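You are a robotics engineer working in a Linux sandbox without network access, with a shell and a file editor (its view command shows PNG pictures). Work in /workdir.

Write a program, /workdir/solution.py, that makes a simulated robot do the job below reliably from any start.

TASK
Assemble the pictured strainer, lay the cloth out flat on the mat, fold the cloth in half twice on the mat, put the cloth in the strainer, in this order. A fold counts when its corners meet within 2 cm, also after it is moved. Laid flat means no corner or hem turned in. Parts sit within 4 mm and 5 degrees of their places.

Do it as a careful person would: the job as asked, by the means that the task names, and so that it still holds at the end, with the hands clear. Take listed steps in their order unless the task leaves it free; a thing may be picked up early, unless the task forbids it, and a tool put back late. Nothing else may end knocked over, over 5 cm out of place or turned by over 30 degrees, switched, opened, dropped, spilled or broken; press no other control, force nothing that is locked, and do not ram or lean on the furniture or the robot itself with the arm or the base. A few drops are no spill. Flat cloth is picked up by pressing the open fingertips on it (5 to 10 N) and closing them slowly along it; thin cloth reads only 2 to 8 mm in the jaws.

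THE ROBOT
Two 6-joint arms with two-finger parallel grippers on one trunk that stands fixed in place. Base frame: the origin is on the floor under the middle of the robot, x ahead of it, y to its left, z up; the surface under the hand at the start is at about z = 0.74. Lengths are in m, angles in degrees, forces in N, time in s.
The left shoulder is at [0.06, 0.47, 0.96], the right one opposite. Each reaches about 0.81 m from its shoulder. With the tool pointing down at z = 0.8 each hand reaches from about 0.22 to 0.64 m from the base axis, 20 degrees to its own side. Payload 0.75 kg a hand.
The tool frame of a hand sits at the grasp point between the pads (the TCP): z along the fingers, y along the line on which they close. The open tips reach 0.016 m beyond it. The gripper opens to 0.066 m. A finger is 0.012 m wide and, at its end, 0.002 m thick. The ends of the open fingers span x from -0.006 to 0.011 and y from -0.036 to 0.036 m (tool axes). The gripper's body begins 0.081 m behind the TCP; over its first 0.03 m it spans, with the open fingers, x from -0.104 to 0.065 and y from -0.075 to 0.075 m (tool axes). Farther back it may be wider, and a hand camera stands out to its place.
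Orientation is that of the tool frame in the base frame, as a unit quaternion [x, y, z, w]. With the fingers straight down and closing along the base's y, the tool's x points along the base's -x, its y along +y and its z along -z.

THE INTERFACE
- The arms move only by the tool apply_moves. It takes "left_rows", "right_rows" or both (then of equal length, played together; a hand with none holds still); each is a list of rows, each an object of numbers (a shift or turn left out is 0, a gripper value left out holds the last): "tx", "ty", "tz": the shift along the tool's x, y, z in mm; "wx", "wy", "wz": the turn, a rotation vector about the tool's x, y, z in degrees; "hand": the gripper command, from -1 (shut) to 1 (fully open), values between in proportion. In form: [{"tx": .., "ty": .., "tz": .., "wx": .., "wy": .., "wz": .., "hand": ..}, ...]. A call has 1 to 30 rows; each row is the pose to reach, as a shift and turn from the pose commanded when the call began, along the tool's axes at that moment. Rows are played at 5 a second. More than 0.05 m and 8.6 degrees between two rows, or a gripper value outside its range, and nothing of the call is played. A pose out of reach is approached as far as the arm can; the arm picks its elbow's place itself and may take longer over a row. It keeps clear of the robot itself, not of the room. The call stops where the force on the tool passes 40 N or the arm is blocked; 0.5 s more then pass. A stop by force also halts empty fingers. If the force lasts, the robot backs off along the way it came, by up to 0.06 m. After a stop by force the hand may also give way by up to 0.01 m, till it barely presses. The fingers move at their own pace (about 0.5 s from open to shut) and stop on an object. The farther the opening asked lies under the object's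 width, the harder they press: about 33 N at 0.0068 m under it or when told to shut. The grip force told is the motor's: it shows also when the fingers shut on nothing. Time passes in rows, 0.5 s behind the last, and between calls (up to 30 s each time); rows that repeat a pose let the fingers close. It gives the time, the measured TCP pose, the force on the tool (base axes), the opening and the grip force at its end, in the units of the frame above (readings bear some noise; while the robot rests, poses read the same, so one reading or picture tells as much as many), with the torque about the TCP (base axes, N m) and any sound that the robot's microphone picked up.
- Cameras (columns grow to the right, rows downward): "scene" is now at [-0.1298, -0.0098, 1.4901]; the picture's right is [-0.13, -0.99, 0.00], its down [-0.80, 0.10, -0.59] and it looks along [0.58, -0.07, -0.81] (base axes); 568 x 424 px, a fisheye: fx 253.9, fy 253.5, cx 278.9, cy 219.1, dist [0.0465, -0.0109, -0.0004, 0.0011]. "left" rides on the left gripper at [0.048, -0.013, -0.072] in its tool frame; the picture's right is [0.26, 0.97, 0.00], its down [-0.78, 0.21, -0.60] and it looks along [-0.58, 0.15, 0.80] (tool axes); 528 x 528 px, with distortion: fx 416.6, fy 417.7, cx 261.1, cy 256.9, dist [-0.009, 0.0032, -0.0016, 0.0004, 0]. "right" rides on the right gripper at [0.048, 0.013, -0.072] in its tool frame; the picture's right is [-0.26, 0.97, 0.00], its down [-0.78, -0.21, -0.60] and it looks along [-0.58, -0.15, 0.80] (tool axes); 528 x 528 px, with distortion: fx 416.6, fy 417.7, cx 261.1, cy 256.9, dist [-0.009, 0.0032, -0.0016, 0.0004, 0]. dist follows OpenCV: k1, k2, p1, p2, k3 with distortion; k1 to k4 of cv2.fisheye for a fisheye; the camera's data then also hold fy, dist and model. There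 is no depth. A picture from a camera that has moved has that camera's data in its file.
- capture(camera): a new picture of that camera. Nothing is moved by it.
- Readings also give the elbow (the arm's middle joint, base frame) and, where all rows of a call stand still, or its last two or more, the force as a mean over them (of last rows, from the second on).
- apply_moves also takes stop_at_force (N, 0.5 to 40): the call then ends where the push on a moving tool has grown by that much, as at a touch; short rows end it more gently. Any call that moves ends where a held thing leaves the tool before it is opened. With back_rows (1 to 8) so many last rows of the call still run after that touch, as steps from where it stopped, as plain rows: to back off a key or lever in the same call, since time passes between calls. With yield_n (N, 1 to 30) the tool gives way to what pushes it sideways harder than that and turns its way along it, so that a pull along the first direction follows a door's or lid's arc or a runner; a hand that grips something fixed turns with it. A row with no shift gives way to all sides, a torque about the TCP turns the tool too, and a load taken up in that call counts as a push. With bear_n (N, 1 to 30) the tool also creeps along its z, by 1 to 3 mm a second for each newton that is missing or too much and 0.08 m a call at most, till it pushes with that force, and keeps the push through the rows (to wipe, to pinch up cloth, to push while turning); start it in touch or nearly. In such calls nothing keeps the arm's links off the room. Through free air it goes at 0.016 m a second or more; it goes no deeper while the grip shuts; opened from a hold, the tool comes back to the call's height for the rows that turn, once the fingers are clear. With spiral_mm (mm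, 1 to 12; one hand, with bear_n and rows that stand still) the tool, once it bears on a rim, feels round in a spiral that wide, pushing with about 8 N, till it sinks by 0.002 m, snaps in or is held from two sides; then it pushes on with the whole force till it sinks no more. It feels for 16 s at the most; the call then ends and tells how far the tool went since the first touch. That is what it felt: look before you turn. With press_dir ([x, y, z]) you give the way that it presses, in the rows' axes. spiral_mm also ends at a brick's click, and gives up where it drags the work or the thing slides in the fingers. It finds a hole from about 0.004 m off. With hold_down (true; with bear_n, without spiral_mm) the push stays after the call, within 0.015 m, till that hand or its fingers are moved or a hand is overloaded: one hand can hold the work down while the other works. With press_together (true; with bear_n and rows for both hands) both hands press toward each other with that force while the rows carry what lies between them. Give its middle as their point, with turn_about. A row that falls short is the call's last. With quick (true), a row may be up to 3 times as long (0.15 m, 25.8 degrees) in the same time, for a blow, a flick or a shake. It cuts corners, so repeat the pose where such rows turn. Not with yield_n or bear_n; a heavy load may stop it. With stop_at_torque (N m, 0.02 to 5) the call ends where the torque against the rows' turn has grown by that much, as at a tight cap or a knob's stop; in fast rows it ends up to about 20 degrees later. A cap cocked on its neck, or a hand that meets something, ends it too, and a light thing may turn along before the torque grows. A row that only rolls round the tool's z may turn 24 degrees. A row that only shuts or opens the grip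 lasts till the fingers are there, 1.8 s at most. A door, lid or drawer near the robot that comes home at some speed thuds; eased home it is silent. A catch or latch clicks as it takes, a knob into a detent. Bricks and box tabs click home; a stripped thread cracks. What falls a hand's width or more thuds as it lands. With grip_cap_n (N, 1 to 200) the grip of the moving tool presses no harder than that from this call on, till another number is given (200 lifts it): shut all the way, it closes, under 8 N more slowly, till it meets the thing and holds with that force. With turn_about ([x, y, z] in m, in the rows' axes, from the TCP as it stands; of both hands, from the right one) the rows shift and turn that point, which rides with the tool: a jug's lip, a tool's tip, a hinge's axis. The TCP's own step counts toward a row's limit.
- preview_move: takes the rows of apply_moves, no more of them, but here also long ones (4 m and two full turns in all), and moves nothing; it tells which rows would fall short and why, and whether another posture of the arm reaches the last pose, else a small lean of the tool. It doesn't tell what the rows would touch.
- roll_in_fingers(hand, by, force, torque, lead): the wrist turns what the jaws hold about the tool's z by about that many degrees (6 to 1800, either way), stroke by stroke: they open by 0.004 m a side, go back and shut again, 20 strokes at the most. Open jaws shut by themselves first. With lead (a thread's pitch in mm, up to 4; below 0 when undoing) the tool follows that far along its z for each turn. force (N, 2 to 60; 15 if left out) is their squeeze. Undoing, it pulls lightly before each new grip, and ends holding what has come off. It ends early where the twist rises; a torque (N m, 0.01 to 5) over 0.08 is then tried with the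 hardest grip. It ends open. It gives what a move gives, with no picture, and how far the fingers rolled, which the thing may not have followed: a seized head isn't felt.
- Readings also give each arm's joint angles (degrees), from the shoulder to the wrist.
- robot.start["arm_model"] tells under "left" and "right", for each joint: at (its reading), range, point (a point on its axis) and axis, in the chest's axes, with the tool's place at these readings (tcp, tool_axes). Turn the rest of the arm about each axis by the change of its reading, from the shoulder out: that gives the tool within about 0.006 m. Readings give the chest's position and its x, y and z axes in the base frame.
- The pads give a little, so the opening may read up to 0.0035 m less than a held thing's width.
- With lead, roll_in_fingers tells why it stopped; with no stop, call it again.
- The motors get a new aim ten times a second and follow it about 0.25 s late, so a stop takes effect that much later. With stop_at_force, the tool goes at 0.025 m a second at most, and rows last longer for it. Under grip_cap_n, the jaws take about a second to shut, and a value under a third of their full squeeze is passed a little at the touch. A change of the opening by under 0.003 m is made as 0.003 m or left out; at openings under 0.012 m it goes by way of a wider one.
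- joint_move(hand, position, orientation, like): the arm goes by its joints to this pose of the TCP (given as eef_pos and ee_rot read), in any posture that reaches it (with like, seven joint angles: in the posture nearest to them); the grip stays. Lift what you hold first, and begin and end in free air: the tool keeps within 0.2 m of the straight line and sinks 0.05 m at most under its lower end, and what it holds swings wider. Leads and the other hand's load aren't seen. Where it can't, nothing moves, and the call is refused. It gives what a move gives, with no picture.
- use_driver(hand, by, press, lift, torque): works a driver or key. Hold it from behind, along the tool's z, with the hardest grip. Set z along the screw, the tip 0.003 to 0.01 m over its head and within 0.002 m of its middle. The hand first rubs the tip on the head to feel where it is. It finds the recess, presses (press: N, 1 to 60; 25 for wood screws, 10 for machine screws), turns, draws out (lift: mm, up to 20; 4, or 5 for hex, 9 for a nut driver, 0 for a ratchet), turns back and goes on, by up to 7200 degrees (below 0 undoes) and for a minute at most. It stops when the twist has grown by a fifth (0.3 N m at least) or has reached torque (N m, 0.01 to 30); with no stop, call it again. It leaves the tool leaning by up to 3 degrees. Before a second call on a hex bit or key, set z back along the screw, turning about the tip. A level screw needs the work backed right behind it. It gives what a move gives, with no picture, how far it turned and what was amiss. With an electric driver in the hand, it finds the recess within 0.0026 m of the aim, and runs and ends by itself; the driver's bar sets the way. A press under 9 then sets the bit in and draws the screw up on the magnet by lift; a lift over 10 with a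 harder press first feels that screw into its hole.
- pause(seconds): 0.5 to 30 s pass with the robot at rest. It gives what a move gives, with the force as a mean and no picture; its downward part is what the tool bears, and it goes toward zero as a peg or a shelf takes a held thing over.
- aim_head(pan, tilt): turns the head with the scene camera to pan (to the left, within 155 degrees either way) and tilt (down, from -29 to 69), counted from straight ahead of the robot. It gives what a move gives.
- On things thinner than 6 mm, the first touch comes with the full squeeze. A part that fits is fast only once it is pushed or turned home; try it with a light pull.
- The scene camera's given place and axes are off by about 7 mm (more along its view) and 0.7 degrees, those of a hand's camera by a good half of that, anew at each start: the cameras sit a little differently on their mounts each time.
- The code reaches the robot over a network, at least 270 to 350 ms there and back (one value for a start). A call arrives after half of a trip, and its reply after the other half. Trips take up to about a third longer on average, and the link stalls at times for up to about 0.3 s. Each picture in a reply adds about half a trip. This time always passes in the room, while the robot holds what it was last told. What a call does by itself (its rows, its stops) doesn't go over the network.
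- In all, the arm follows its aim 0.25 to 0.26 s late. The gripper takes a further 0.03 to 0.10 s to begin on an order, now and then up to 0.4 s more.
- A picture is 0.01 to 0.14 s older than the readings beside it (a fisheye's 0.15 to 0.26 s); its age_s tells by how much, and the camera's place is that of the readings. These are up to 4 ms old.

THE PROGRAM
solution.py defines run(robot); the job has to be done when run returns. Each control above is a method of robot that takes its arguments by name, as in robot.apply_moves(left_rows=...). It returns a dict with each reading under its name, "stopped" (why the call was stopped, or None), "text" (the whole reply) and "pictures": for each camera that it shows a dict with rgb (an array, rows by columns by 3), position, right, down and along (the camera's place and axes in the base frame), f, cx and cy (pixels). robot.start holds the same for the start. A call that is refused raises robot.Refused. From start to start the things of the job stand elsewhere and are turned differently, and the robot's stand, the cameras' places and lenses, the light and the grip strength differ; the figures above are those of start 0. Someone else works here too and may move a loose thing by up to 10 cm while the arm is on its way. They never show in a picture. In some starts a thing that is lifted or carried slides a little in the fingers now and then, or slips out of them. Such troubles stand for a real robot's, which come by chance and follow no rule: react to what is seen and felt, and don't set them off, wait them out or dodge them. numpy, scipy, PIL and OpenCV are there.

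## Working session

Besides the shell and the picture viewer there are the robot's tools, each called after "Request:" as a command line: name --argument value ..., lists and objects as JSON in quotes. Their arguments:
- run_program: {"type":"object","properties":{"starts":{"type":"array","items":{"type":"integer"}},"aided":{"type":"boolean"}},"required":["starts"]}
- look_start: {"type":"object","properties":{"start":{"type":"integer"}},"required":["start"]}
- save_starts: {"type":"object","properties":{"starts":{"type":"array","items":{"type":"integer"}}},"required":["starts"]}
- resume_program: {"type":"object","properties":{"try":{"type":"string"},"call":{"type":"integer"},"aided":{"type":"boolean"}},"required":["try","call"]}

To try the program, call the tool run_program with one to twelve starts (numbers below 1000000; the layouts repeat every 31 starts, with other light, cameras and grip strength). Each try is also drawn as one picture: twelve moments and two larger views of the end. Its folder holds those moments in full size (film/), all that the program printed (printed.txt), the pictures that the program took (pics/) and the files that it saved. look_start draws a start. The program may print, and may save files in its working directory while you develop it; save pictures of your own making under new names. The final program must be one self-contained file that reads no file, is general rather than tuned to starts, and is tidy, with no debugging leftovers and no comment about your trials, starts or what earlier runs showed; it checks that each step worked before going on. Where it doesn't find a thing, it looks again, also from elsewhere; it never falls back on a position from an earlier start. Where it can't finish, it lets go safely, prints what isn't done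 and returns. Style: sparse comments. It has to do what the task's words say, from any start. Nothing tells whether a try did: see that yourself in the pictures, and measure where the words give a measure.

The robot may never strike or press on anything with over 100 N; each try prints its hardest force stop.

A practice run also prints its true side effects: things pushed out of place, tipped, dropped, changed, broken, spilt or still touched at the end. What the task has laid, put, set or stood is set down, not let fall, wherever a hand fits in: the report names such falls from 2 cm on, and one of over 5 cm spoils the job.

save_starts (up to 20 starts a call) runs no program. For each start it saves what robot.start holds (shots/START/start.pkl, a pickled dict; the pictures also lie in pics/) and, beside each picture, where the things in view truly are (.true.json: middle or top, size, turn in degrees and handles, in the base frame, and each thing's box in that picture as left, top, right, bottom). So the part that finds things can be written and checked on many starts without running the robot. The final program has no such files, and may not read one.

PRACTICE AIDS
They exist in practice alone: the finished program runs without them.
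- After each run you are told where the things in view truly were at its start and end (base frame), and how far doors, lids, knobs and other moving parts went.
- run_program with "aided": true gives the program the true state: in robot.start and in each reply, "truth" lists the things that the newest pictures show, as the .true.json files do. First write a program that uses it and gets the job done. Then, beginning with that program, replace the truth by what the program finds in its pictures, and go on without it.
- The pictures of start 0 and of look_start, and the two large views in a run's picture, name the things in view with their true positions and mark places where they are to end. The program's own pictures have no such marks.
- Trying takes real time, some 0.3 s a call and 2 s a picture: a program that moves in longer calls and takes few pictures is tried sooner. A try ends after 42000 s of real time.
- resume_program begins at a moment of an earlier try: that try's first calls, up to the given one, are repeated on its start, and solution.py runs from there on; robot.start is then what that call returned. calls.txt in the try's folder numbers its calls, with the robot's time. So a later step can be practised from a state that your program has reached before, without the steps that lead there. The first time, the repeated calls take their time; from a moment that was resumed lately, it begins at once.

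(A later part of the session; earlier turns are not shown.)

```bash
cd /workdir && cat src/10_core.py src/20_arm.py
```

```text
"""Assemble the strainer, lay the cloth flat, fold it twice and put it in the strainer."""
import collections
import contextlib
import functools
import itertools

import cv2
import numpy as np
from scipy.ndimage import map_coordinates, maximum_filter1d
from scipy.spatial.transform import Rotation

TABLE = 0.74
MAT_TOP = TABLE + 0.004
UP = np.array([0.0, 0.0, 1.0])


class Failed(Exception):
    """A step that could not be completed."""


# ---------------------------------------------------------------- geometry

def unit(v):
    v = np.asarray(v, float)
    return v / np.maximum(np.linalg.norm(v, axis=-1, keepdims=True), 1e-12)


def norm(v):
    return np.linalg.norm(v, axis=-1)


def turn(rotvec):
    return cv2.Rodrigues(np.asarray(rotvec, float))[0]


def rotvec(R):
    return Rotation.from_matrix(R).as_rotvec()


def spin(degrees):
    return turn(UP * np.radians(degrees))


def heading(v):
    return np.degrees(np.arctan2(v[1], v[0]))


def toward(degrees):
    return spin(degrees)[:, 0]


def wrap(degrees, period=360):
    return (degrees + period / 2) % period - period / 2


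def at(p, z):
    return np.array([p[0], p[1], z], float)


def pose(p, R=np.eye(3)):
    T = np.eye(4)
    T[:3, :3], T[:3, 3] = R, p
    return T


def apply(T, points):
    return np.asarray(points, float) @ T[:3, :3].T + T[:3, 3]


def inverse(T):
    return pose(-T[:3, :3].T @ T[:3, 3], T[:3, :3].T)


def shifted(T, v):
    return pose(T[:3, 3] + v, T[:3, :3])


def backed(T, distance):
    return shifted(T, -T[:3, 2] * distance)


def nudged(T, x):
    """T shifted by x[:3] and turned about its own origin by x[3:], in base axes."""
    return pose(T[:3, 3] + x[:3], turn(x[3:]) @ T[:3, :3])


def difference(A, B):
    """The nudge that takes B to A."""
    return np.r_[A[:3, 3] - B[:3, 3], rotvec(A[:3, :3] @ B[:3, :3].T)]


def orthonormal(M):
    U, _, V = np.linalg.svd(np.asarray(M, float))
    return U @ V


def tool_down(yaw, lean=0.0, lean_heading=None):
    """Fingers down, the hand camera looking along yaw; the tips then swung by lean toward lean_heading."""
    axis = np.cross(toward(yaw if lean_heading is None else lean_heading), UP)
    return turn(axis * np.radians(lean)) @ spin(yaw) @ np.diag([-1.0, 1.0, -1.0])


def least_squares(residuals, x, scale=1.0, steps=5):
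    """Gauss-Newton with Cauchy weights; x is in units of its prior spread about zero."""
    x = np.array(x, float)
    for _ in range(steps):
        r = residuals(x)
        J = np.stack([(residuals(x + 1e-3 * e) - r) / 1e-3 for e in np.eye(len(x))], 1)
        w = 1 / (1 + (r / scale) ** 2)
        x -= np.linalg.solve(J.T @ (J * w[:, None]) + np.eye(len(x)), J.T @ (w * r) + x)
    return x


def disc(radius):
    size = 2 * int(round(radius)) + 1
    return cv2.getStructuringElement(cv2.MORPH_ELLIPSE, (size, size))


def blur(image, sigma):
    return cv2.GaussianBlur(np.asarray(image, np.float32), (0, 0), sigma)


def largest(mask):
    count, labels, stats, _ = cv2.connectedComponentsWithStats(mask.astype(np.uint8))
    if count < 2:
        return np.zeros(mask.shape, bool)
    return labels == 1 + np.argmax(stats[1:, cv2.CC_STAT_AREA])


# ---------------------------------------------------------------- pictures

class View:
    """One picture with its lens, its pose T and colour features."""

    def __init__(self, picture, balance, hidden=None):
        self.raw = np.asarray(picture['rgb'])[..., :3]
        axes = np.array([picture['right'], picture['down'], picture['along']]).T
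        self.given = self.T = pose(picture['position'], orthonormal(axes))
        self.f = np.array([picture['f'], picture.get('fy', picture['f'])])
        self.c = np.array([picture['cx'], picture['cy']])
        self.dist = np.array(picture['dist'], float)
        self.fisheye = picture['model'] == 'fisheye'
        self.hidden = np.zeros(self.raw.shape[:2], bool) if hidden is None else hidden
        self.develop(balance)

    def develop(self, balance):
        self.rgb = self.raw.astype(np.float32) * np.float32(balance)
        logs = np.log(blur(self.rgb, 0.5 if self.fisheye else 0.8) + 4)
        self.red = logs[..., 0] - logs[..., 1]
        self.blue = logs[..., 2] - logs[..., 1]
        self.light = logs[..., 1]
        self.dark = self.raw.max(2) < 55

    @property
    def eye(self):
        return self.T[:3, 3]

    def project(self, points):
        X = (np.asarray(points, float) - self.eye) @ self.T[:3, :3]
        d = self.dist
        if self.fisheye:
            r = np.hypot(X[..., 0], X[..., 1]) + 1e-12
            t = np.arctan2(r, X[..., 2])
            gain = t * np.polyval([d[3], d[2], d[1], d[0], 1], t * t) / r
            return X[..., :2] * gain[..., None] * self.f + self.c
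        z = np.maximum(X[..., 2], 1e-3)
        x, y = X[..., 0] / z, X[..., 1] / z
        r2 = np.minimum(x * x + y * y, 2)
        k = np.polyval([d[4], d[1], d[0], 1], r2)
        u = x * k + 2 * d[2] * x * y + d[3] * (r2 + 2 * x * x)
        v = y * k + 2 * d[3] * x * y + d[2] * (r2 + 2 * y * y)
        return np.stack([u, v], -1) * self.f + self.c

    def own_rays(self, pixels):
        K = np.array([[self.f[0], 0, self.c[0]], [0, self.f[1], self.c[1]], [0, 0, 1]])
        undistort = cv2.fisheye.undistortPoints if self.fisheye else cv2.undistortPoints
        flat = undistort(np.asarray(pixels, float).reshape(-1, 1, 2), K, self.dist).reshape(-1, 2)
        return np.c_[flat, np.ones(len(flat))]

    def land(self, own_rays, z):
        rays = own_rays @ self.T[:3, :3].T
        return self.eye + rays * ((z - self.eye[2]) / rays[:, 2])[:, None]

    @staticmethod
    def sample(image, pixels, outside=0.0):
        return map_coordinates(np.asarray(image, np.float32), [pixels[..., 1], pixels[..., 0]], order=1, cval=outside)


class Plan:
    """A level grid onto which pictures are mapped; rows run along x, columns along y."""

    def __init__(self, centre, half_x, half_y, step):
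        self.step = step
        self.origin = np.array([centre[0] - half_x, centre[1] - half_y])
        self.z = centre[2]
        self.shape = (int(round(2 * half_x / step)) + 1, int(round(2 * half_y / step)) + 1)
        self.points = self.place(np.stack(np.indices(self.shape), -1))

    def place(self, cells):
        xy = self.origin + np.asarray(cells) * self.step
        return np.concatenate([xy, np.full(xy.shape[:-1] + (1,), self.z)], -1)

    def cell(self, points):
        return (np.asarray(points)[..., :2] - self.origin) / self.step

    def map(self, view, *images):
        """The images on the grid, and last where the view sees it."""
        uv = view.project(self.points).astype(np.float32)
        maps = [cv2.remap(np.asarray(i, np.float32), uv, None, cv2.INTER_LINEAR) for i in images + (~view.hidden,)]
        return maps[:-1] + [maps[-1] > 0.99]

    def read(self, image, points):
        return View.sample(image, self.cell(points)[..., ::-1])

    def box(self, mask):
        """Middle, side lengths and heading of the smallest rectangle round the mask."""
        centre, size, angle = cv2.minAreaRect(np.argwhere(mask).astype(np.float32))
        return self.place(centre), np.array(size) * self.step, angle


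# ---------------------------------------------------------------- arms

JOINTS = [0, 1, 3, 4, 5, 6]
FULL_OPEN = 0.066
TIP = 0.016
# The soft joints: spring rates, sag per N m of gravity torque and half the friction band.
STIFFNESS = np.array([43.0, 265.0, 227.0, 10.4, 37.0, 10.4])
SAG = np.radians([0.0, 0.19, 0.22, 1.6, 0.6, 0.0])
BAND = np.radians([0.22, 0.58, 0.35, 0.08, 0.05, 0.2])
# Spread of the unknown errors: the arm's base pose, the joints' zeros and the camera's mount.
ERROR_SPREAD = np.r_[[0.005] * 3, [0.01] * 3, [0.015] * 3, [0.05] * 3, [0.003] * 3, [0.005] * 3]
SAFE_HEIGHT = 0.87
TRUNK = [(0.171, 0.6, 0.85), (0.15, 0.19, 0.97)]
FOREARM_RADIUS = 0.03
HAND = Shape([[(-8, -22, -30), (8, 22, 0)], [(-18, -46, -81), (18, 46, -30)], [(-35, -76, -102), (35, 76, -76)],
              [(-122, -25, -150), (0, 25, -100)], [(30, -27, -100), (65, 27, -66)], [(-35, -35, -230), (35, 35, -100)]],
             None, spacing=15)
HAND_CORNERS = np.array([corner for box in HAND.boxes for corner in itertools.product(*box.T)])


def tips(T):
    return apply(T, [0, 0, TIP])


def hand_gap(A, B):
    return min(HAND.distance(A, apply(B, HAND.points)), HAND.distance(B, apply(A, HAND.points)))


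def arm_gap(joints):
    """The least distance between the two arms' hands and forearms at these joint angles."""
    hands = [arm.tool(q) for arm, q in joints.items()]
    forearms = [np.linspace(*arm.chain(q)[1][[2, 4]], 20) for arm, q in joints.items()]
    return min(hand_gap(*hands), *(HAND.distance(T, line) - FOREARM_RADIUS for T, line in zip(hands, forearms[::-1])))


class Arm:
    """Kinematics, calibration and command state of one arm. Joint angles are as the motors read them."""

    def __init__(self, name, start):
        model = start['arm_model'][name]
        chest = np.array(start['chest position'])
        self.name = name
        self.side = 1 if name == 'left' else -1
        self.home = np.radians(model['at'])[JOINTS]
        self.limits = np.radians(model['range'])[JOINTS]
        self.points = np.array(model['point'])[JOINTS] + chest
        self.axes = unit(np.array(model['axis'])[JOINTS])
        self.tcp = pose(np.array(model['tcp']) + chest, orthonormal(np.array(model['tool_axes']).T))
        self.shoulder = self.points[1]
        camera = View(start['pictures'][name], 1)
        self.given_mount, self.lens = inverse(self.tcp) @ camera.given, (camera.f, camera.c)
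        self.set_errors(np.zeros(18))
        self.q = self.goal = self.aim = self.home.copy()
        self.lost = True
        self.way = np.zeros(6)
        self.bias = np.zeros(6)
        self.width = start[name + '_width']
        self.balance = np.ones(3)
        self.fingers = None

    def set_errors(self, errors):
        self.base = nudged(pose(self.shoulder), errors[:6]) @ pose(-self.shoulder)
        self.zeros = errors[6:12]
        self.mount = nudged(self.given_mount, errors[12:])

    def chain(self, q):
        R, t = np.eye(3), np.zeros(3)
        points, axes = np.empty((6, 3)), np.empty((6, 3))
        for i in range(6):
            points[i], axes[i] = R @ self.points[i] + t, R @ self.axes[i]
            Q = turn(axes[i] * (q[i] - self.home[i]))
            R, t = Q @ R, Q @ (t - points[i]) + points[i]
        return pose(t, R) @ self.tcp, points, axes

    def jacobian(self, q):
        T, points, axes = self.chain(q)
        return T, np.r_[np.cross(axes, T[:3, 3] - points).T, axes.T]

    def solve(self, target, q):
        """Joint angles that put the nominal chain at the target, or None."""
        for _ in range(30):
            T, J = self.jacobian(q)
            error = difference(target, T)
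            if np.abs(error).max() < 2e-5:
                return q
            step = np.linalg.solve(J.T @ J + 1e-6 * np.eye(6), J.T @ error)
            q = q + step * min(1, 0.6 / np.abs(step).max())
        return None

    def tool(self, q=None):
        """Where the tool truly is."""
        return self.base @ self.chain((self.q if q is None else q) + self.zeros)[0]

    def reach(self, T, near=None, margin=3.0):
        """Joint angles for a true tool pose, elbow up and clear of the trunk, limits and singularities, or None."""
        target = inverse(self.base) @ T
        wrist = apply(target, [0, 0, -norm(self.points[4] - self.tcp[:3, 3])])
        if (np.abs(wrist) < [0.18, 0.25, 1.09]).all():
            return None
        wrist = wrist - self.shoulder
        if norm(wrist) > norm(self.points[2] - self.shoulder) + norm(self.points[4] - self.points[2]):
            return None
        if near is None:
            q = np.radians([heading(wrist) * self.axes[0, 2], 20, 95, 0, 50, 0])
            seed, _, axes = self.chain(q)
            q[5] = difference(target, seed)[3:] @ axes[5]
        else:
            q = near + self.zeros
        q = self.solve(target, q)
        if q is None:
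            return None
        q = wrap(q, 2 * np.pi) - self.zeros
        low = np.maximum(self.limits[:, 0], np.radians([-180, -180, 22, -130, 8, -180]))
        high = np.minimum(self.limits[:, 1], np.radians([180, 180, 165, 130, 180, 180]))
        if not np.all((q > low + np.radians(margin)) & (q < high - np.radians(margin))):
            return None
        hand = np.abs(apply(self.chain(q)[0], HAND_CORNERS))
        return None if any((hand < np.add(box, 0.001 * margin)).all(1).any() for box in TRUNK) else q

    def command(self, q, force):
        """The joint command that brings the arm to q against gravity and friction, and pushes with force."""
        T, points, axes = self.chain(q)
        masses = [((points[1] + points[2]) / 2, 0.8, 1), ((points[2] + points[4]) / 2, 0.7, 2),
                  (points[4] + 0.09 * T[:3, 2], 0.6, 5)]
        gravity = sum((np.cross(p - points, -9.8 * m * UP) * axes).sum(1) * (np.arange(6) <= last)
                      for p, m, last in masses)
        torque = np.cross(axes, T[:3, 3] - points) @ force
        return q - SAG * gravity + BAND * self.way + self.bias + torque / STIFFNESS

    def read(self, reply):
        q = np.radians(reply[self.name + '_joint angles'])[JOINTS]
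        T, J = self.jacobian(q)
        error = np.array(reply[self.name + '_eef_pos']) - T[:3, 3]
        self.q = q + J[:3].T @ np.linalg.solve(J[:3] @ J[:3].T + 0.01 * np.eye(3), error)
        self.width = reply[self.name + '_width']
        self.grip_force = reply[self.name + '_grasp_force']

    def bearing(self, p):
        return heading(np.asarray(p)[:2] - self.shoulder[:2])

    def drawn_in(self, T, distance):
        return shifted(T, -toward(self.bearing(T[:3, 3])) * distance)

    def leaned_out(self, R, p, degrees):
        return turn(np.cross(toward(self.bearing(p)), UP) * np.radians(degrees)) @ R

    def viewpoint(self, target, R, distance, pixel_row=-0.2):
        """The tool pose from which the hand camera sees the target, a little off the fingers' side of the picture."""
        ray = R @ self.mount[:3, :3] @ unit([0, pixel_row, 1])
        return pose(target - ray * distance - R @ self.mount[:3, 3], R)


class Rig:
    """The robot: both arms, in true poses, and the cameras."""

    def __init__(self, robot):
        self.robot = robot
        self.left, self.right = self.arms = Arm('left', robot.start), Arm('right', robot.start)
        self.scene_error = np.zeros(6)
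        self.scene_balance = np.ones(3)
        self.stopped = None
        self.holding = []

    def other(self, arm):
        return self.right if arm is self.left else self.left

    def take(self, reply):
        for arm in self.arms:
            arm.read(reply)
        self.stopped = reply['stopped'] or next((line for line in reply['text'].splitlines() if 'out of reach' in line), None)

    def look(self, arm=None):
        """A picture of the arm's hand camera, or of the scene camera."""
        name = arm.name if arm else 'scene'
        picture = self.robot.capture(camera=name)['pictures'][name]
        if arm is None:
            view = View(picture, self.scene_balance)
            view.T = nudged(view.given, self.scene_error)
        else:
            view = View(picture, arm.balance, arm.fingers)
            q = arm.solve(view.given @ inverse(arm.given_mount), arm.q)
            view.q = arm.q = arm.q if q is None else q
            view.T = arm.tool() @ arm.mount
        view.arm = arm
        dbg_view(view)  # DBG
        return view

    def rise(self, arm, height, width=None):
        """Straight up, drawing in toward the shoulder if the arm would not reach."""
        T = arm.tool(arm.goal)
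        for inward in np.arange(0, 0.2, 0.01):
            goal = arm.drawn_in(shifted(T, UP * height), inward)
            if arm.reach(goal, arm.goal) is not None:
                return self.move(arm, goal, step=0.025, width=width)

    def look_at(self, arm, target, yaw, lean, distance, pixel_row=-0.1):
        """A picture of the target from the reachable pose nearest to the wanted one."""
        for extra in (0, 4, 8, 12, 16, 20, 24, 28, 32, 36, 40, 45, 50, -8, -16, -24):
            R = arm.leaned_out(tool_down(yaw, lean), target, extra)
            T = arm.viewpoint(target, R, distance + 0.002 * max(extra, 0), pixel_row)
            if T[2, 3] > SAFE_HEIGHT and arm.reach(T, margin=4) is not None and self.way({arm: T}):
                self.go({arm: T})
                return [self.look(arm)]
        return []

    def rest(self, seconds):
        self.take(self.robot.pause(seconds=seconds))

    def sync(self, arm, q):
        """Go to q by a joint move, after which the commanded pose is known."""
        arm.way, arm.bias = np.sign(q - arm.q), np.zeros(6)
        aim = arm.command(q, np.zeros(3))
        T = arm.chain(aim)[0]
        with contextlib.suppress(self.robot.Refused):
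            self.take(self.robot.joint_move(hand=arm.name, position=T[:3, 3].tolist(),
                                            orientation=Rotation.from_matrix(T[:3, :3]).as_quat().tolist(),
                                            like=np.insert(np.degrees(aim), 2, 0.0).tolist()))
            arm.goal, arm.aim, arm.lost = q, aim, False

    def play(self, paths, widths=None, forces=None, **options):
        """Follow joint paths of equal length. Widths and forces may be given per arm, as one value or one per row."""
        count = len(next(iter(paths.values())))
        aims, grips = {}, {}
        for arm, path in paths.items():
            push = np.broadcast_to((forces or {}).get(arm, np.zeros(3)), (count, 3))
            aims[arm] = [arm.aim]
            for before, q, force in zip([arm.goal] + list(path), path, push):
                arm.way = np.where(np.abs(q - before) > np.radians(0.03), np.sign(q - before), arm.way)
                aims[arm].append(arm.command(q, force))
            if (widths or {}).get(arm) is not None:
                grips[arm] = np.broadcast_to(widths[arm], count)
            arm.goal = path[-1]
        rows = []
        for i in range(count):
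            steps = [difference(arm.chain(a[i + 1])[0], arm.chain(a[i])[0]) for arm, a in aims.items()]
            parts = int(max(max(norm(s[:3]) / 0.048, np.degrees(norm(s[3:])) / 8.3) for s in steps)) + 1
            rows += [(i, {arm: a[i] + (a[i + 1] - a[i]) * k / parts for arm, a in aims.items()})
                     for k in range(1, parts + 1)]
        for first in range(0, len(rows), 30):
            batch = rows[first:first + 30]
            call = {arm.name + '_rows': [self.row(arm, row[arm], grips[arm][i] if arm in grips else None)
                                         for i, row in batch] for arm in paths}
            self.take(self.robot.apply_moves(**call, **options))
            for arm in paths:
                arm.aim = batch[-1][1][arm]
            dbg_play(self, paths, forces, first + 30 >= len(rows))  # DBG
            if self.stopped:
                for arm in paths:
                    arm.goal, arm.lost, arm.bias = arm.q, True, np.zeros(6)
                    arm.aim = arm.command(arm.q, np.zeros(3))
                return False
        return True

    @staticmethod
    def row(arm, aim, width):
        step = inverse(arm.chain(arm.aim)[0]) @ arm.chain(aim)[0]
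        values = np.r_[step[:3, 3] * 1000, np.degrees(rotvec(step[:3, :3]))]
        row = dict(zip(('tx', 'ty', 'tz', 'wx', 'wy', 'wz'), values.tolist()))
        if width is not None:
            row['hand'] = float(np.clip(2 * width / FULL_OPEN - 1, -1, 1))
        return row

    @staticmethod
    def lines(routes, step, begin=None):
        """Joint paths along straight lines through each arm's poses, all arms passing them together."""
        paths = {arm: [begin[arm] if begin else arm.goal] for arm in routes}
        for leg in zip(*routes.values()):
            starts = [arm.tool(paths[arm][-1]) for arm in routes]
            moves = [difference(T, S) for T, S in zip(leg, starts)]
            count = int(max(max(norm(m[:3]) / step, np.degrees(norm(m[3:])) / 7) for m in moves)) + 1
            for arm, S, m in zip(routes, starts, moves):
                for k in range(1, count + 1):
                    T = nudged(S, m * k / count)
                    detours = (D for d in np.arange(0, 0.08, 0.003) for D in (arm.drawn_in(T, d), shifted(T, [d / 2, 0, 0])))
                    q = next((q for q in (arm.reach(D, paths[arm][-1], margin=0) for D in detours) if q is not None), None)
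                    if q is None or np.abs(q - paths[arm][-1]).max() > 1:
                        raise Failed(f'the {arm.name} arm does not reach its way')
                    paths[arm].append(q)
        return {arm: path[1:] for arm, path in paths.items()}

    def follow(self, routes, step=0.035, **options):
        for arm, route in routes.items():
            arm.bias = arm.bias * np.exp(-norm(route[-1][:3, 3] - arm.tool(arm.goal)[:3, 3]) / 0.1)
        return self.play(self.lines(routes, step), **options)

    def move(self, arm, *poses, step=0.035, width=None, force=np.zeros(3), **options):
        return self.follow({arm: poses}, step, widths={arm: width}, forces={arm: force}, **options)

    def travel(self, goals, widths=None):
        """Free moves by the joints, for hands that are above the things on the table."""
        paths = {}
        for arm, T in goals.items():
            q = arm.reach(T, margin=0)
            if q is None:
                raise Failed(f'the {arm.name} arm does not reach its goal')
            if arm.lost:
                self.sync(arm, arm.q)
            paths[arm], arm.bias = q, np.zeros(6)
        count = 1
        for arm, q in paths.items():
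            marks = [arm.tool(arm.goal + (q - arm.goal) * t) for t in np.linspace(0, 1, 9)]
            moves = np.array([difference(b, a) for a, b in zip(marks, marks[1:])])
            count = max(count, int(8 * max(norm(moves[:, :3]).max() / 0.044, np.degrees(norm(moves[:, 3:]).max()) / 7.8)) + 1)
        return self.play({arm: np.linspace(arm.goal, q, count + 1)[1:] for arm, q in paths.items()},
                         widths if isinstance(widths, dict) else dict.fromkeys(paths, widths))

    def way(self, goals):
        """Stages of free moves to the goals in which the arms keep apart, or None."""
        def apart(stages):
            joints = [{arm: arm.goal for arm in self.arms}]
            for stage in stages:
                joints.append(joints[-1] | {arm: arm.reach(T, margin=0) for arm, T in stage.items()})
            return all(q is not None for qs in joints for q in qs.values()) and all(
                arm_gap({arm: a[arm] + (b[arm] - a[arm]) * t for arm in a}) > least
                for a, b in zip(joints, joints[1:]) for t in np.linspace(0.1, 1, 12))

        least = min(0.008, arm_gap({arm: arm.goal for arm in self.arms}))
        free = [arm for arm in self.arms if arm not in self.holding]
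        back = {arm: shifted(arm.tool(arm.goal), [0, 0.09 * arm.side, 0.01]) for arm in free}
        short = {arm: shifted(T, [0, 0.09 * arm.side, 0.01]) for arm, T in goals.items()}
        parked = {arm: self.parked(arm) for arm in free}
        ways = [[goals], [short, goals], [back, goals], [back, short, goals], [parked, goals], [back, parked, goals],
                [parked, short, goals]]
        return next(filter(apart, ways), None)

    def go(self, goals, widths=FULL_OPEN):
        """Free moves at a safe height; a free arm makes room."""
        for _ in range(3):
            for arm in self.arms:
                if arm not in self.holding and tips(arm.tool())[2] < SAFE_HEIGHT - 0.025:
                    self.rise(arm, SAFE_HEIGHT - tips(arm.tool(arm.goal))[2])
            way = self.way(goals)
            dbg('NO WAY') if not way else None  # DBG
            if way and all(self.travel(stage, widths) for stage in way):
                return
            for arm in set(self.arms) - set(self.holding):
                with contextlib.suppress(Failed):
                    self.move(arm, shifted(arm.tool(arm.goal), [0, 0.05 * arm.side, 0]))
        raise Failed('the hands are in each other\'s way')

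    def settle(self, arms, tolerance=0.001, turn_tolerance=0.5, tries=4):
        """Correct what sag and friction have left between the arms and their goals."""
        for _ in range(tries):
            off = [arm for arm in arms if not self.arrived(arm, tolerance, turn_tolerance)]
            if not off:
                return True
            for arm in off:
                error = arm.goal - arm.q
                error[np.abs(error) < np.radians([0.05, 0.05, 0.05, 0.12, 0.08, 0.25])] = 0
                arm.way = np.where(error * arm.way > 0, arm.way, np.where(error == 0, arm.way, np.sign(error) * 0.9))
                arm.bias = arm.bias + 0.7 * np.clip(error, -0.04, 0.04)
            self.play({arm: [arm.goal] for arm in off})
        return all(self.arrived(arm, tolerance, turn_tolerance) for arm in arms)

    @staticmethod
    def arrived(arm, tolerance, turn_tolerance):
        error = difference(arm.tool(arm.goal), arm.tool())
        return norm(error[:3]) < tolerance and np.degrees(norm(error[3:])) < turn_tolerance

    def grip(self, arms, width, force=np.zeros(3), **options):
        return self.play({arm: [arm.goal] for arm in arms}, {arm: width for arm in arms},
                         {arm: force for arm in arms}, **options)

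    @staticmethod
    def parked(arm):
        return pose([0.34, 0.56 * arm.side, 0.98], tool_down(0))

    def park(self, *arms):
        away = [arm for arm in arms or self.arms if norm(difference(arm.tool(), self.parked(arm))) > 0.05 or arm.width < 0.06]
        if away:
            self.go({arm: self.parked(arm) for arm in away})
```

```bash
cd /workdir && cat src/40_parts.py src/50_assembly.py
```

```text
# ---------------------------------------------------------------- the parts of the strainer

def mirrored(*boxes):
    """The boxes and their mirror images in y."""
    return list(boxes) + [[(a[0], -b[1], a[2]), (b[0], -a[1], b[2])] for a, b in boxes]


def frame(outer, inner, low, high):
    return mirrored([(-outer, inner, low), (outer, outer, high)]) + [
        [(inner, -outer, low), (outer, outer, high)], [(-outer, -outer, low), (-inner, outer, high)]]


def off_notches(p):
    return (np.abs(p[:, :2]).min(1) < 100) & ((np.abs(p[:, 0]) > 100) | (np.abs(wrap(p[:, 0], 75)) > 13))


def lit_blue(view):
    return blueness(view) + view.light


def lit_wood(view):
    return 0.5 * woodiness(view) + view.light


# Each part's origin is in the middle of its underside. Rails and notches run along y.
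DISH = Shape(frame(120, 113, 0, 50), blueness)
DISH_RIM = Shape([[(-120, -120, 47.5), (120, 120, 48)], [(-118, -118, 48), (118, 118, 50)]], lit_blue, off_notches)
RAIL = Shape([[(-8, -136, 8), (8, 136, 24)]] + mirrored([(-8, 122, 0), (8, 136, 8)], [(-8, 110, 24), (8, 136, 34)]), woodiness)
SIEVE = Shape(frame(108, 101, 0, 36), woodiness, lambda p: (np.abs(p[:, :2]).max(1) > 107) & ((p[:, 2] > 1) | off_notches(p)))
SIEVE_RIM = Shape(frame(108, 101, 35.5, 36), lit_wood, lambda p: (p[:, 2] > 35.9) & (np.abs(p[:, :2]).max(1) < 102))
RAIL_SEATS = [pose([x, 0, 0.034]) for x in (-0.075, 0, 0.075)]
SIEVE_SEAT = pose([0, 0, 0.051])
MESH_HEIGHT = 0.011
ASKEW = np.r_[0.01, 0.01, 0.01, np.radians([8, 8, 4])]


def dish_in(views, centre, half_x, half_y):
    plan = Plan(at(centre, TABLE + 0.04), half_x, half_y, 0.004)
    image = cv2.morphologyEx(hull(plan, views, blueness), cv2.MORPH_CLOSE, disc(5))
    bands = [(1, 0, 116, 0, 116), (-0.4, 128, 148, 0, 116), (-0.4, 0, 116, 128, 148)]
    return best_pose(plan, *search(plan, image, bands, range(-42, 45, 3)))


def find_dish(rig, rails):
    """The dish's pose, and a picture from above it. The rails are those seated on it."""
    for tilt in (45, 52):
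        rig.take(rig.robot.aim_head(pan=0, tilt=tilt))
        T, score = dish_in([rig.look()], [0.48, -0.2], 0.26, 0.5)
        if score > 0.3:
            views = rig.look_at(rig.right, at(T[:3, 3], 0.79), 0, -18, 0.37, -0.2)
            guesses = [shifted(T, [dx, 0, 0]) for dx in ((0, -0.03, 0.03, -0.06, 0.06) if rails else (0,))]
            T, agree = max((fit([DISH_RIM], views, S, ON_TABLE, (0.02, 0.01, 0.004, 0.002), [(RAIL, S @ seat) for seat in rails])
                            for S in guesses), key=lambda found: found[1])
            dbg('dish', score, agree, T[:3, 3], heading(T[:, 0]), truth('stoneware dish'))  # DBG
            if agree > 0.4:
                return T, views
            rig.park(rig.right)
    raise Failed('the dish was not found')


def rail_guesses(views, plan, alike, allowed, least):
    """Poses at which a long wooden bar shows at the plan's height, with their scores, the likeliest first."""
    image = hull(plan, views, woodiness, alike)
    dbg_image(f'rails{plan.z:.3f}', np.uint8(image * 255))  # DBG
    bands = [(1, 0, 5, 0, 132), (-0.5, 14, 20, 0, 132), (-0.2, 0, 6, 142, 156)]
    score, angle = search(plan, image, bands, np.arange(-90, 90, 1.5))
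    score[~allowed | (plan.points[..., 0] < 0.25)] = 0
    while score.max() > least:
        T, value = best_pose(plan, score, angle, plan.z - 0.018)
        score[np.all(np.abs(apply(inverse(T), plan.points)[..., :2]) < [0.014, 0.2], -1)] = 0
        yield T, value


def square_distance(T, points):
    return np.abs(apply(inverse(T), points)[..., :2]).max(-1)


def rails_on_table(views, dish, mat, count, others):
    plan = Plan([0.58, dish[1, 3], TABLE + 0.018], 0.42, 0.42, 0.002)
    rails = []
    guesses = rail_guesses(views, plan, [(MAT, mat)], square_distance(dish, plan.points) > 0.125, 0.45)
    for T, score in itertools.islice(guesses, count + 3):
        T, agree = fit([RAIL], views, T, ON_TABLE, (0.008, 0.004, 0.002), others + [(RAIL, S) for S in rails])
        dbg('rail', score, agree, T[:3, 3], heading(T[:, 0]))  # DBG
        if agree > 0.3 and square_distance(dish, apply(T, RAIL.points)).min() > 0.112:
            rails.append(T)
        if len(rails) == count:
            break
    return rails


def rail_on_dish(views, dish, mat, others):
    """A rail that has fallen on the dish, or None."""
    best = 0.85, None
    for height in (0.046, 0.058, 0.034, 0.022):
        plan = Plan(dish[:3, 3] + UP * (height + 0.018), 0.3, 0.3, 0.002)
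        guesses = rail_guesses(views, plan, [(MAT, mat)] + others[1:], square_distance(dish, plan.points) < 0.19, 0.25)
        for T, score in itertools.islice(guesses, 2):
            T, agree = fit([RAIL], views, T, ASKEW, (0.016, 0.012, 0.008, 0.004, 0.002), others)
            dbg('fallen', height, score, agree, T[:3, 3], heading(T[:, 0]), T[:3, 2])  # DBG
            best = max(best, (score + agree, T), key=lambda found: found[0])
    return best[1]


def find_sieve(views, centre, z, half=0.3):
    """The sieve's pose, up to a quarter turn, where it stands at height z."""
    plan = Plan(at(centre, z + 0.036), half, half, 0.002)
    light, wood, seen = plan.map(views[0], views[0].light, woodiness(views[0]))
    ridge = ramp(light - cv2.morphologyEx(light, cv2.MORPH_ERODE, disc(4)), 0.1, 0.5) * wood * seen
    bands = [(0.5, 101, 108, 0, 104), (0.5, 0, 104, 101, 108), (-0.5, 0, 85, 0, 85)]
    T, score = best_pose(plan, *search(plan, ridge, bands, np.arange(-45, 45, 1.5)), z)
    T, agree = fit([SIEVE_RIM], views, T, ON_TABLE, (0.006, 0.003, 0.002))
    dbg_image('sieve', np.uint8(ridge * 255))  # DBG
    dbg('sieve', score, agree, T[:3, 3], heading(T[:, 0]), truth('strainer'))  # DBG
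    return T if score > 0.3 and agree > 0.5 else None


def notch_contrast(views, sieve):
    """How much darker or less wooden the notches' places are than the wall beside them, on the walls at +y and -y."""
    values = [0.0]
    for view, side in itertools.product(views, (1, -1)):
        if side * apply(inverse(sieve), view.eye)[1] < 0.16:
            continue
        for x in (-75, 0, 75):
            spots = [[[x + dx + fine, 108 * side, z] for fine in (-3, 0, 3) for z in (2.5, 4, 5.5)] for dx in (0, -17, 17)]
            pixels = view.project(apply(sieve, np.array(spots) / 1000))
            if view.sample(~view.hidden, pixels).min() > 0.99:
                notch, before, after = view.sample(view.light + 2 * view.red, pixels).mean(1)
                values.append(min(before, after) - notch)
    return np.median(values[1:] or values)


# ---------------------------------------------------------------- assembling

SQUARE_IN_HAND = np.r_[0.004, 0.008, 0.003, np.radians([4, 0.5, 2])]
IN_HAND = np.r_[0.004, 0.008, 0.003, np.radians([4, 12, 2])]
NEAR_SEAT = np.r_[0.004, 0.004, 0.004, np.radians([2, 6, 1.5])]
# A part that is held up is rubbed to and fro: x and y in mm, heading in degrees.
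RUBS = [(4.5, 0, 0), (-5.5, 0, 0.8), (3, 5, 0), (6.5, 0, 0.8)]


def finger_points(opening):
    return np.array([[x * (0.006 + 0.15 * back), side * (opening / 2 + outer * (0.002 + 0.42 * back)), TIP - back]
                     for back in np.arange(0, 0.07, 0.004) for side in (1, -1) for x in (1, -1) for outer in (0, 1)])


def plan_grasp(arm, middle, looks, thickness, depth, rolls, obstacles, tilt=0):
    """The most upright reachable tool pose astride a bar that keeps the fingers off the obstacles, and its opening."""
    best = np.inf, None, None
    for look, roll, pitch in itertools.product(looks, rolls, range(-24, 25, 6)):
        cost = abs(roll) / 8 + abs(pitch) / 12
        R = turn(toward(look) * np.radians(tilt + roll)) @ tool_down(look, pitch)
        T = pose(middle + R[:, 2] * (depth - TIP), R)
        if cost > best[0] or any(arm.reach(S, margin=4) is None for S in (T, shifted(T, UP * 0.07), backed(T, 0.09))):
            continue
        opening = thickness * (np.cos(np.radians(roll)) + abs(np.sin(np.radians(roll)))) + 0.012
        room = min([1] + [shape.distance(S, apply(T, finger_points(opening))) for shape, S in obstacles])
        cost += 700 * max(0, 0.004 - room) + abs(arm.reach(T)[5]) / 10
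        if cost < best[0]:
            best = cost, T, opening
    if best[1] is None:
        raise Failed(f'a part lies out of the {arm.name} arm\'s reach')
    return best[1:]


def squared(held):
    """A held rail's pose once its sides lie flat against the pads."""
    across = held[:3, 0] * np.sign(held[1, 0])
    R = turn(unit(np.cross(across, [0, 1, 0])) * np.arccos(np.clip(across[1], -1, 1))) @ held[:3, :3]
    return pose(apply(held, [0, 0, 0.016]) * [1, 0, 1] - R[:, 2] * 0.016, R)


def offset(shape, A, B):
    return norm(apply(A, shape.points) - apply(B, shape.points)).max()


class Assembly:
    def __init__(self, rig, mat):
        self.rig, self.mat = rig, mat
        self.dish = None
        self.filled = []
        self.loose = []
        self.notch_heading = None
        self.held = None
        self.taken_from = None
        self.sieve = None
        self.side_yaws = [-62, -92]

    def fixed(self):
        return [(DISH, self.dish)] + [(RAIL, self.dish @ seat) for seat in self.filled]

    def stand_by(self):
        self.rig.go({self.rig.left: pose([0.3, self.mat[1, 3] + 0.2, 1.0], tool_down(-65, 10))})

    def side_views(self, target):
        """The left hand's pictures from two sides of the dish. They renew its pose while no sieve hides its rim."""
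        self.side_yaws.reverse()
        views = sum((self.rig.look_at(self.rig.left, target, yaw, 15, 0.37, 0) for yaw in self.side_yaws), [])
        dish, agree = fit([DISH_RIM], views, self.dish, ON_TABLE, (0.008, 0.004, 0.002), self.fixed()[1:])
        dbg('side dish', len(views), agree, mm(difference(dish, self.dish)))  # DBG
        if agree > 0.25 and len(self.filled) < 3:
            self.dish = dish
        return views

    def close_on(self, arm, part, grasp, opening, widths):
        """Go down to the grasp and shut; returns the part's pose in the hand, or comes back up without it."""
        rig = self.rig
        rig.move(arm, backed(grasp, 0.035), width=opening)
        rig.settle([arm], 0.0012, 0.7, 3)
        if rig.move(arm, grasp, step=0.012) and (rig.settle([arm], 0.0015, 0.7, 2) or rig.arrived(arm, 0.005, 2)):
            dbg('at grasp', mm(difference(arm.tool(), grasp)), arm.width, opening)  # DBG
            rig.grip([arm], 0)
            dbg('gripped', arm.width, arm.grip_force, mm(difference(arm.tool(), grasp)))  # DBG
            if widths[0] < arm.width < widths[1]:
                rig.holding = [arm]
                if part[2, 3] < MAT_TOP + 0.005:
                    self.taken_from = part
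                self.held = inverse(arm.tool()) @ part
                return self.held
            rig.grip([arm], opening)
        rig.move(arm, backed(grasp, 0.09))

    def let_go(self, arm, opening):
        self.rig.holding = []
        self.rig.grip([arm], opening)
        self.rig.move(arm, backed(arm.tool(arm.goal), 0.04), step=0.015)
        self.rig.rise(arm, 0.07, FULL_OPEN)

    def put_back(self, arm):
        """Stand a part that did not go in where it was taken from."""
        if arm.width > 0.003:
            place = self.taken_from @ inverse(self.held)
            if self.rig.move(arm, shifted(place, UP * max(0, arm.tool(arm.goal)[2, 3] - place[2, 3])), step=0.025):
                self.rig.move(arm, place, step=0.008)

    def persist(self, step, *arguments):
        """Repeat a step until it works."""
        for _ in range(8):
            dbg_time()  # DBG
            try:
                if step(*arguments):
                    return True
            except (Failed, self.rig.robot.Refused):
                dbg('TROUBLE', traceback.format_exc())  # DBG
                self.loose, self.sieve = [], None
                for arm in self.rig.holding:
                    with contextlib.suppress(Failed):
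                        self.put_back(arm)
                    self.let_go(arm, 0.03)
        return False

    def measure_held(self, shapes, held, target):
        """The held part's pose in the right hand, or None if it is not seen there."""
        views, tool = self.side_views(target), self.rig.right.tool()
        best, square = (0, None), shapes == [RAIL] and self.rig.right.width < 0.0165
        if square:
            held = squared(held)
        for slide, tilt in itertools.product((0, -0.02, 0.02), (0, -0.12, 0.12)):
            guess = tool @ pose([slide, 0, 0], turn([0, tilt, 0])) @ held
            part, agree = fit(shapes, views, guess, SQUARE_IN_HAND if square else IN_HAND, others=self.fixed())
            best = max(best, (agree, part), key=lambda b: b[0])
            if agree > 0.6:
                break
        dbg('held', best[0], best[1] is not None and mm(difference(best[1], tool @ held)))  # DBG
        return inverse(tool) @ best[1] if best[0] > 0.3 else None

    def lower_into(self, shapes, held, seat, hover):
        """Bring the held part over its seat, line it up and ease it in, or else put it back. True if it went in."""
        rig, arm = self.rig, self.rig.right
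        for _ in range(5):
            if not rig.move(arm, shifted(self.dish @ seat, UP * hover) @ inverse(held), step=0.03) or arm.width < 0.003:
                break
            measured = self.measure_held(shapes, held, (self.dish @ seat)[:3, 3] + UP * 0.03)
            if measured is None:
                continue
            change = offset(shapes[0], held, measured)
            held = self.held = measured
            if change < 0.015:
                if self.ease_in(held, self.dish @ seat):
                    return True
                rig.rise(arm, hover - (arm.tool(arm.goal) @ held)[2, 3] + (self.dish @ seat)[2, 3])
        dbg('GAVE UP', arm.width)  # DBG
        self.put_back(arm)
        return False

    def ease_in(self, held, seat):
        """Straight down, kept in line by the readings until just above the notches, and then by feel. False if the part is held up."""
        rig, arm = self.rig, self.rig.right
        trim, rubs = np.zeros(6), iter(RUBS)

        def go(height, nudges=(0,), step=0.006):
            poses = (nudged(shifted(seat, UP * height), trim + nudge) @ inverse(held) for nudge in nudges)
            if not rig.move(arm, *poses, step=step) or arm.width < 0.003:
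                raise Failed('the part was lost')
            dbg('eased', height, len(nudges), mm(difference(arm.tool() @ held, seat)))  # DBG
            return difference(arm.tool() @ held, seat)

        with contextlib.suppress(Failed):
            for aim in (0.023, 0.0195, 0.016, 0.013, 0.0105):
                error = go(aim) - np.r_[0, 0, aim, 0, 0, 0]
                if aim < 0.018 and error[2] > 0.003:
                    return False
                trim -= 0.8 * error if aim > 0.018 else np.where(np.abs(error) > [0.0002, 0.0004, 1, 1, 1, 0.002], 0.7 * error, 0)
            height = aim
            while height > 0.0014:
                aim = max(height - 0.005, -0.001)
                height = go(aim)[2]
                if height > max(aim + 0.002, 0.0014):
                    rub = next(rubs, None)
                    if rub is None:
                        break
                    nudge = np.r_[rub[0] / 1000, rub[1] / 1000, 0, 0, 0, np.radians(rub[2])]
                    height = go(height - 0.003, (0, nudge, -nudge, 0), 0.0025)[2]
            return height < 0.002
        return False

    def inspect(self, shapes, seat):
        """Where the released part is seen (None if not near its seat), and whether it sits in the seat."""
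        views = self.side_views((self.dish @ seat)[:3, 3] + UP * 0.02)
        for x, z in ((0, 0), (0, 0.008), (0.012, 0.008), (-0.012, 0.008)):
            part, agree = fit(shapes, views, shifted(self.dish @ seat, [x, 0, z]), NEAR_SEAT, others=self.fixed())
            if agree > 0.35:
                break
        dbg('inspect', agree, mm(difference(part, self.dish @ seat)), offset(shapes[0], part, self.dish @ seat))  # DBG
        return (part, offset(shapes[0], part, self.dish @ seat) < 0.0035) if agree > 0.35 else (None, False)

    # ------------------------------------------------------------ rails

    def survey(self):
        rig = self.rig
        rig.park()
        self.dish, views = find_dish(rig, self.filled)
        for yaw, shift in ((-90, 0.0), (90, 0.05)):
            views += rig.look_at(rig.right, [0.65, self.dish[1, 3] + shift, TABLE], yaw, -15, 0.42, -0.2)
        self.loose = sorted(rails_on_table(views, self.dish, self.mat, 3 - len(self.filled), self.fixed()), key=lambda T: T[0, 3])
        if len(self.loose) + len(self.filled) < 3:
            rig.park(rig.right)
            views = views[:1] + self.side_views(self.dish[:3, 3] + UP * 0.05)
            fallen = rail_on_dish(views, self.dish, self.mat, self.fixed() + [(RAIL, T) for T in self.loose])
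            self.loose[:0] = [] if fallen is None else [fallen]
        dbg('true rails', [(t['centre'], t['yaw']) for t in truth('bearer rail') or []])  # DBG

    def take_rail(self, rail):
        """Pick the rail up; returns its pose in the hand, or None."""
        rig, arm = self.rig, self.rig.right
        obstacles = self.fixed() + [(RAIL, T) for T in self.loose]

        def plan(rail):
            look = wrap(heading(rail[:, 0]), 180) - 90
            tilt = np.degrees(np.arctan2(np.cross(UP, rail[:3, 2]) @ toward(look), rail[2, 2]))
            return plan_grasp(arm, apply(rail, [0, 0, 0.016]), [look], 0.016, 0.0085, range(-44, 45, 4), obstacles, 0.6 * tilt)

        rig.go({arm: backed(plan(rail)[0], 0.09)})
        spread, least = (ON_TABLE, 0.4) if rail[2, 3] < TABLE + 0.003 else (NEAR_SEAT, 0.1)
        seen, agree = fit([RAIL], [rig.look(arm)], rail, spread, (0.008, 0.004, 0.002), obstacles)
        dbg('rail again', agree, mm(difference(seen, rail)))  # DBG
        if agree < least:
            return None
        grasp, opening = plan(seen)
        dbg('grasp', grasp[:3, 3], grasp[:3, 2], opening)  # DBG
        held = self.close_on(arm, seen, grasp, opening, (0.011, 0.025))
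        if held is None:
            return None
        if arm.width > 0.0165 and grasp[2, 2] > -0.9:
            # Caught by its edges at a slant: stand it where the hand can take it from above.
            nearer = shifted(grasp, [min(0, max(self.dish[0, 3] + 0.27 - seen[0, 3], -0.08)), 0, 0])
            rig.move(arm, shifted(grasp, UP * 0.008), shifted(nearer, UP * 0.008), nearer, step=0.01)
        elif rig.rise(arm, max(TABLE + 0.072 - seen[2, 3], 0.035)):
            return squared(held) if arm.width < 0.0165 else held

    def set_rail(self, seat):
        """One try at the seat. A rail that is left askew in it is the next to be taken."""
        if not self.loose:
            self.survey()
        if not self.loose:
            return False
        self.stand_by()
        held = self.take_rail(self.loose.pop(0))
        went_in = held is not None and self.lower_into([RAIL], held, seat, 0.034)
        if self.rig.holding:
            self.let_go(self.rig.right, 0.03)
        rail, done = self.inspect([RAIL], seat) if went_in else (None, False)
        if done:
            self.filled.append(seat)
        else:
            self.loose = [] if rail is None else [rail] + self.loose
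        return done

    # ------------------------------------------------------------ sieve

    def ground(self, p):
        return MAT_TOP if square_distance(self.mat, p) < MAT_HALF else TABLE

    def sight_sieve(self, arm, place, distance=0.36):
        for _ in range(2):
            views = self.rig.look_at(arm, at(place, 0.776), arm.bearing(place), -18, distance, -0.2)
            sieve = find_sieve(views, place, self.ground(place)) if views else None
            if sieve is None or norm(sieve[:2, 3] - place[:2]) < 0.06:
                break
            place = sieve[:3, 3]
        return sieve

    def notch_side(self, sieve):
        """The sieve's pose with the notched walls on its y axis."""
        options, views = [sieve, sieve @ pose([0, 0, 0], spin(90))], []
        for yaw in (45, 80, 15):
            look = yaw + heading(sieve[:, 0])
            views += self.rig.look_at(self.rig.left, sieve[:3, 3] - toward(look) * 0.08, look, 12, 0.33, 0)
            contrasts = [notch_contrast(views, T) for T in options]
            dbg('notches', len(views), contrasts)  # DBG
            if abs(contrasts[0] - contrasts[1]) > 0.15:
                break
        return options[int(np.argmax(contrasts))]

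    def take_sieve(self, arm, sieve, wall):
        """Grip the middle of a wall (its heading from the sieve's x); returns the sieve's pose in the hand, or None."""
        def plan(sieve):
            looks = heading(sieve[:, 0]) + wall + np.array([90, -90])
            return plan_grasp(arm, apply(sieve, toward(wall) * 0.1045 + UP * 0.026), looks, 0.012, 0.01, [0], [])

        self.rig.go({arm: backed(plan(sieve)[0], 0.1)})
        seen, agree = fit([SIEVE_RIM], [self.rig.look(arm)], sieve, ON_TABLE, (0.006, 0.003, 0.002))
        dbg('sieve again', agree, mm(difference(seen, sieve)))  # DBG
        return self.close_on(arm, seen, *plan(seen), (0.003, 0.011)) if agree > 0.4 else None

    def fetch_sieve(self, place):
        """The left hand stands the sieve on the mat, where the right hand reaches it, with its notches along y."""
        rig, arm = self.rig, self.rig.left
        for shift in (0.33, 0.1, 0.5) if self.notch_heading is None else (0.05, 0.33, 0.5):
            sieve = self.sight_sieve(arm, self.mat[:3, 3] + [-0.06, shift, 0], 0.42)
            if sieve is not None:
                break
        else:
            return False
        if self.notch_heading is None:
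            sieve = self.notch_side(sieve)
            rig.rise(arm, 0.06)
        elif abs(wrap(heading(sieve[:, 0]) - self.notch_heading, 180)) > 45:
            sieve = sieve @ pose([0, 0, 0], spin(90))
        if norm(apply(sieve, [0, 0.1, 0]) - arm.shoulder) > norm(apply(sieve, [0, -0.1, 0]) - arm.shoulder) or sieve[1, 1] < -0.8:
            sieve = sieve @ pose([0, 0, 0], spin(180))
        held = self.take_sieve(arm, sieve, 90)
        if held is None:
            return False
        start, high = arm.tool(arm.goal) @ held, MAT_TOP + 0.035
        clear = at([place[0, 3], self.mat[1, 3] + 0.03], high)
        turns = [pose(clear, spin(a)) for a in np.linspace(heading(start[:, 0]), heading(place[:, 0]), 5)]
        route = [shifted(start, UP * 0.04)] + turns + [shifted(place, UP * 0.035)]
        carried = rig.move(arm, *(T @ inverse(held) for T in route), step=0.025)
        dbg('carried', carried, arm.width, mm(difference(arm.tool(), arm.tool(arm.goal))))  # DBG
        self.notch_heading = heading((arm.tool() @ held)[:, 0])
        if carried:
            rig.move(arm, place @ inverse(held), step=0.007, force=-2 * UP)
        self.let_go(arm, 0.026)
        return carried

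    def set_sieve(self):
        """One try at the sieve. One that is left askew on the rails is taken from there at the next."""
        rig, arm = self.rig, self.rig.right
        middle, sieve, self.sieve = self.mat[:3, 3], self.sieve, None
        place = pose([middle[0] - 0.065, np.clip(0, middle[1] - 0.05, middle[1] + 0.05), MAT_TOP], self.dish[:3, :3])
        if sieve is None:
            rig.park()
            if self.fetch_sieve(place):
                rig.park(rig.left)
                sieve = self.sight_sieve(arm, place[:3, 3])
        else:
            self.stand_by()
        held = None if sieve is None else self.take_sieve(arm, sieve, 180)
        if held is None:
            return False
        if rig.rise(arm, TABLE + 0.095 - (arm.tool() @ held)[2, 3]):
            self.lower_into([SIEVE, SIEVE_RIM], held, SIEVE_SEAT, 0.04)
        self.let_go(arm, 0.024)
        self.sieve, done = self.inspect([SIEVE, SIEVE_RIM], SIEVE_SEAT)
        return done


def assemble(rig, mat):
    """Returns the sieve's pose."""
    work = Assembly(rig, mat)
    if not all(work.persist(work.set_rail, seat) for seat in RAIL_SEATS):
        raise Failed('a rail could not be set into its notches')
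    if not work.persist(work.set_sieve):
        raise Failed('the sieve could not be set on the rails')
    rig.park()
    return work.dish @ SIEVE_SEAT
```

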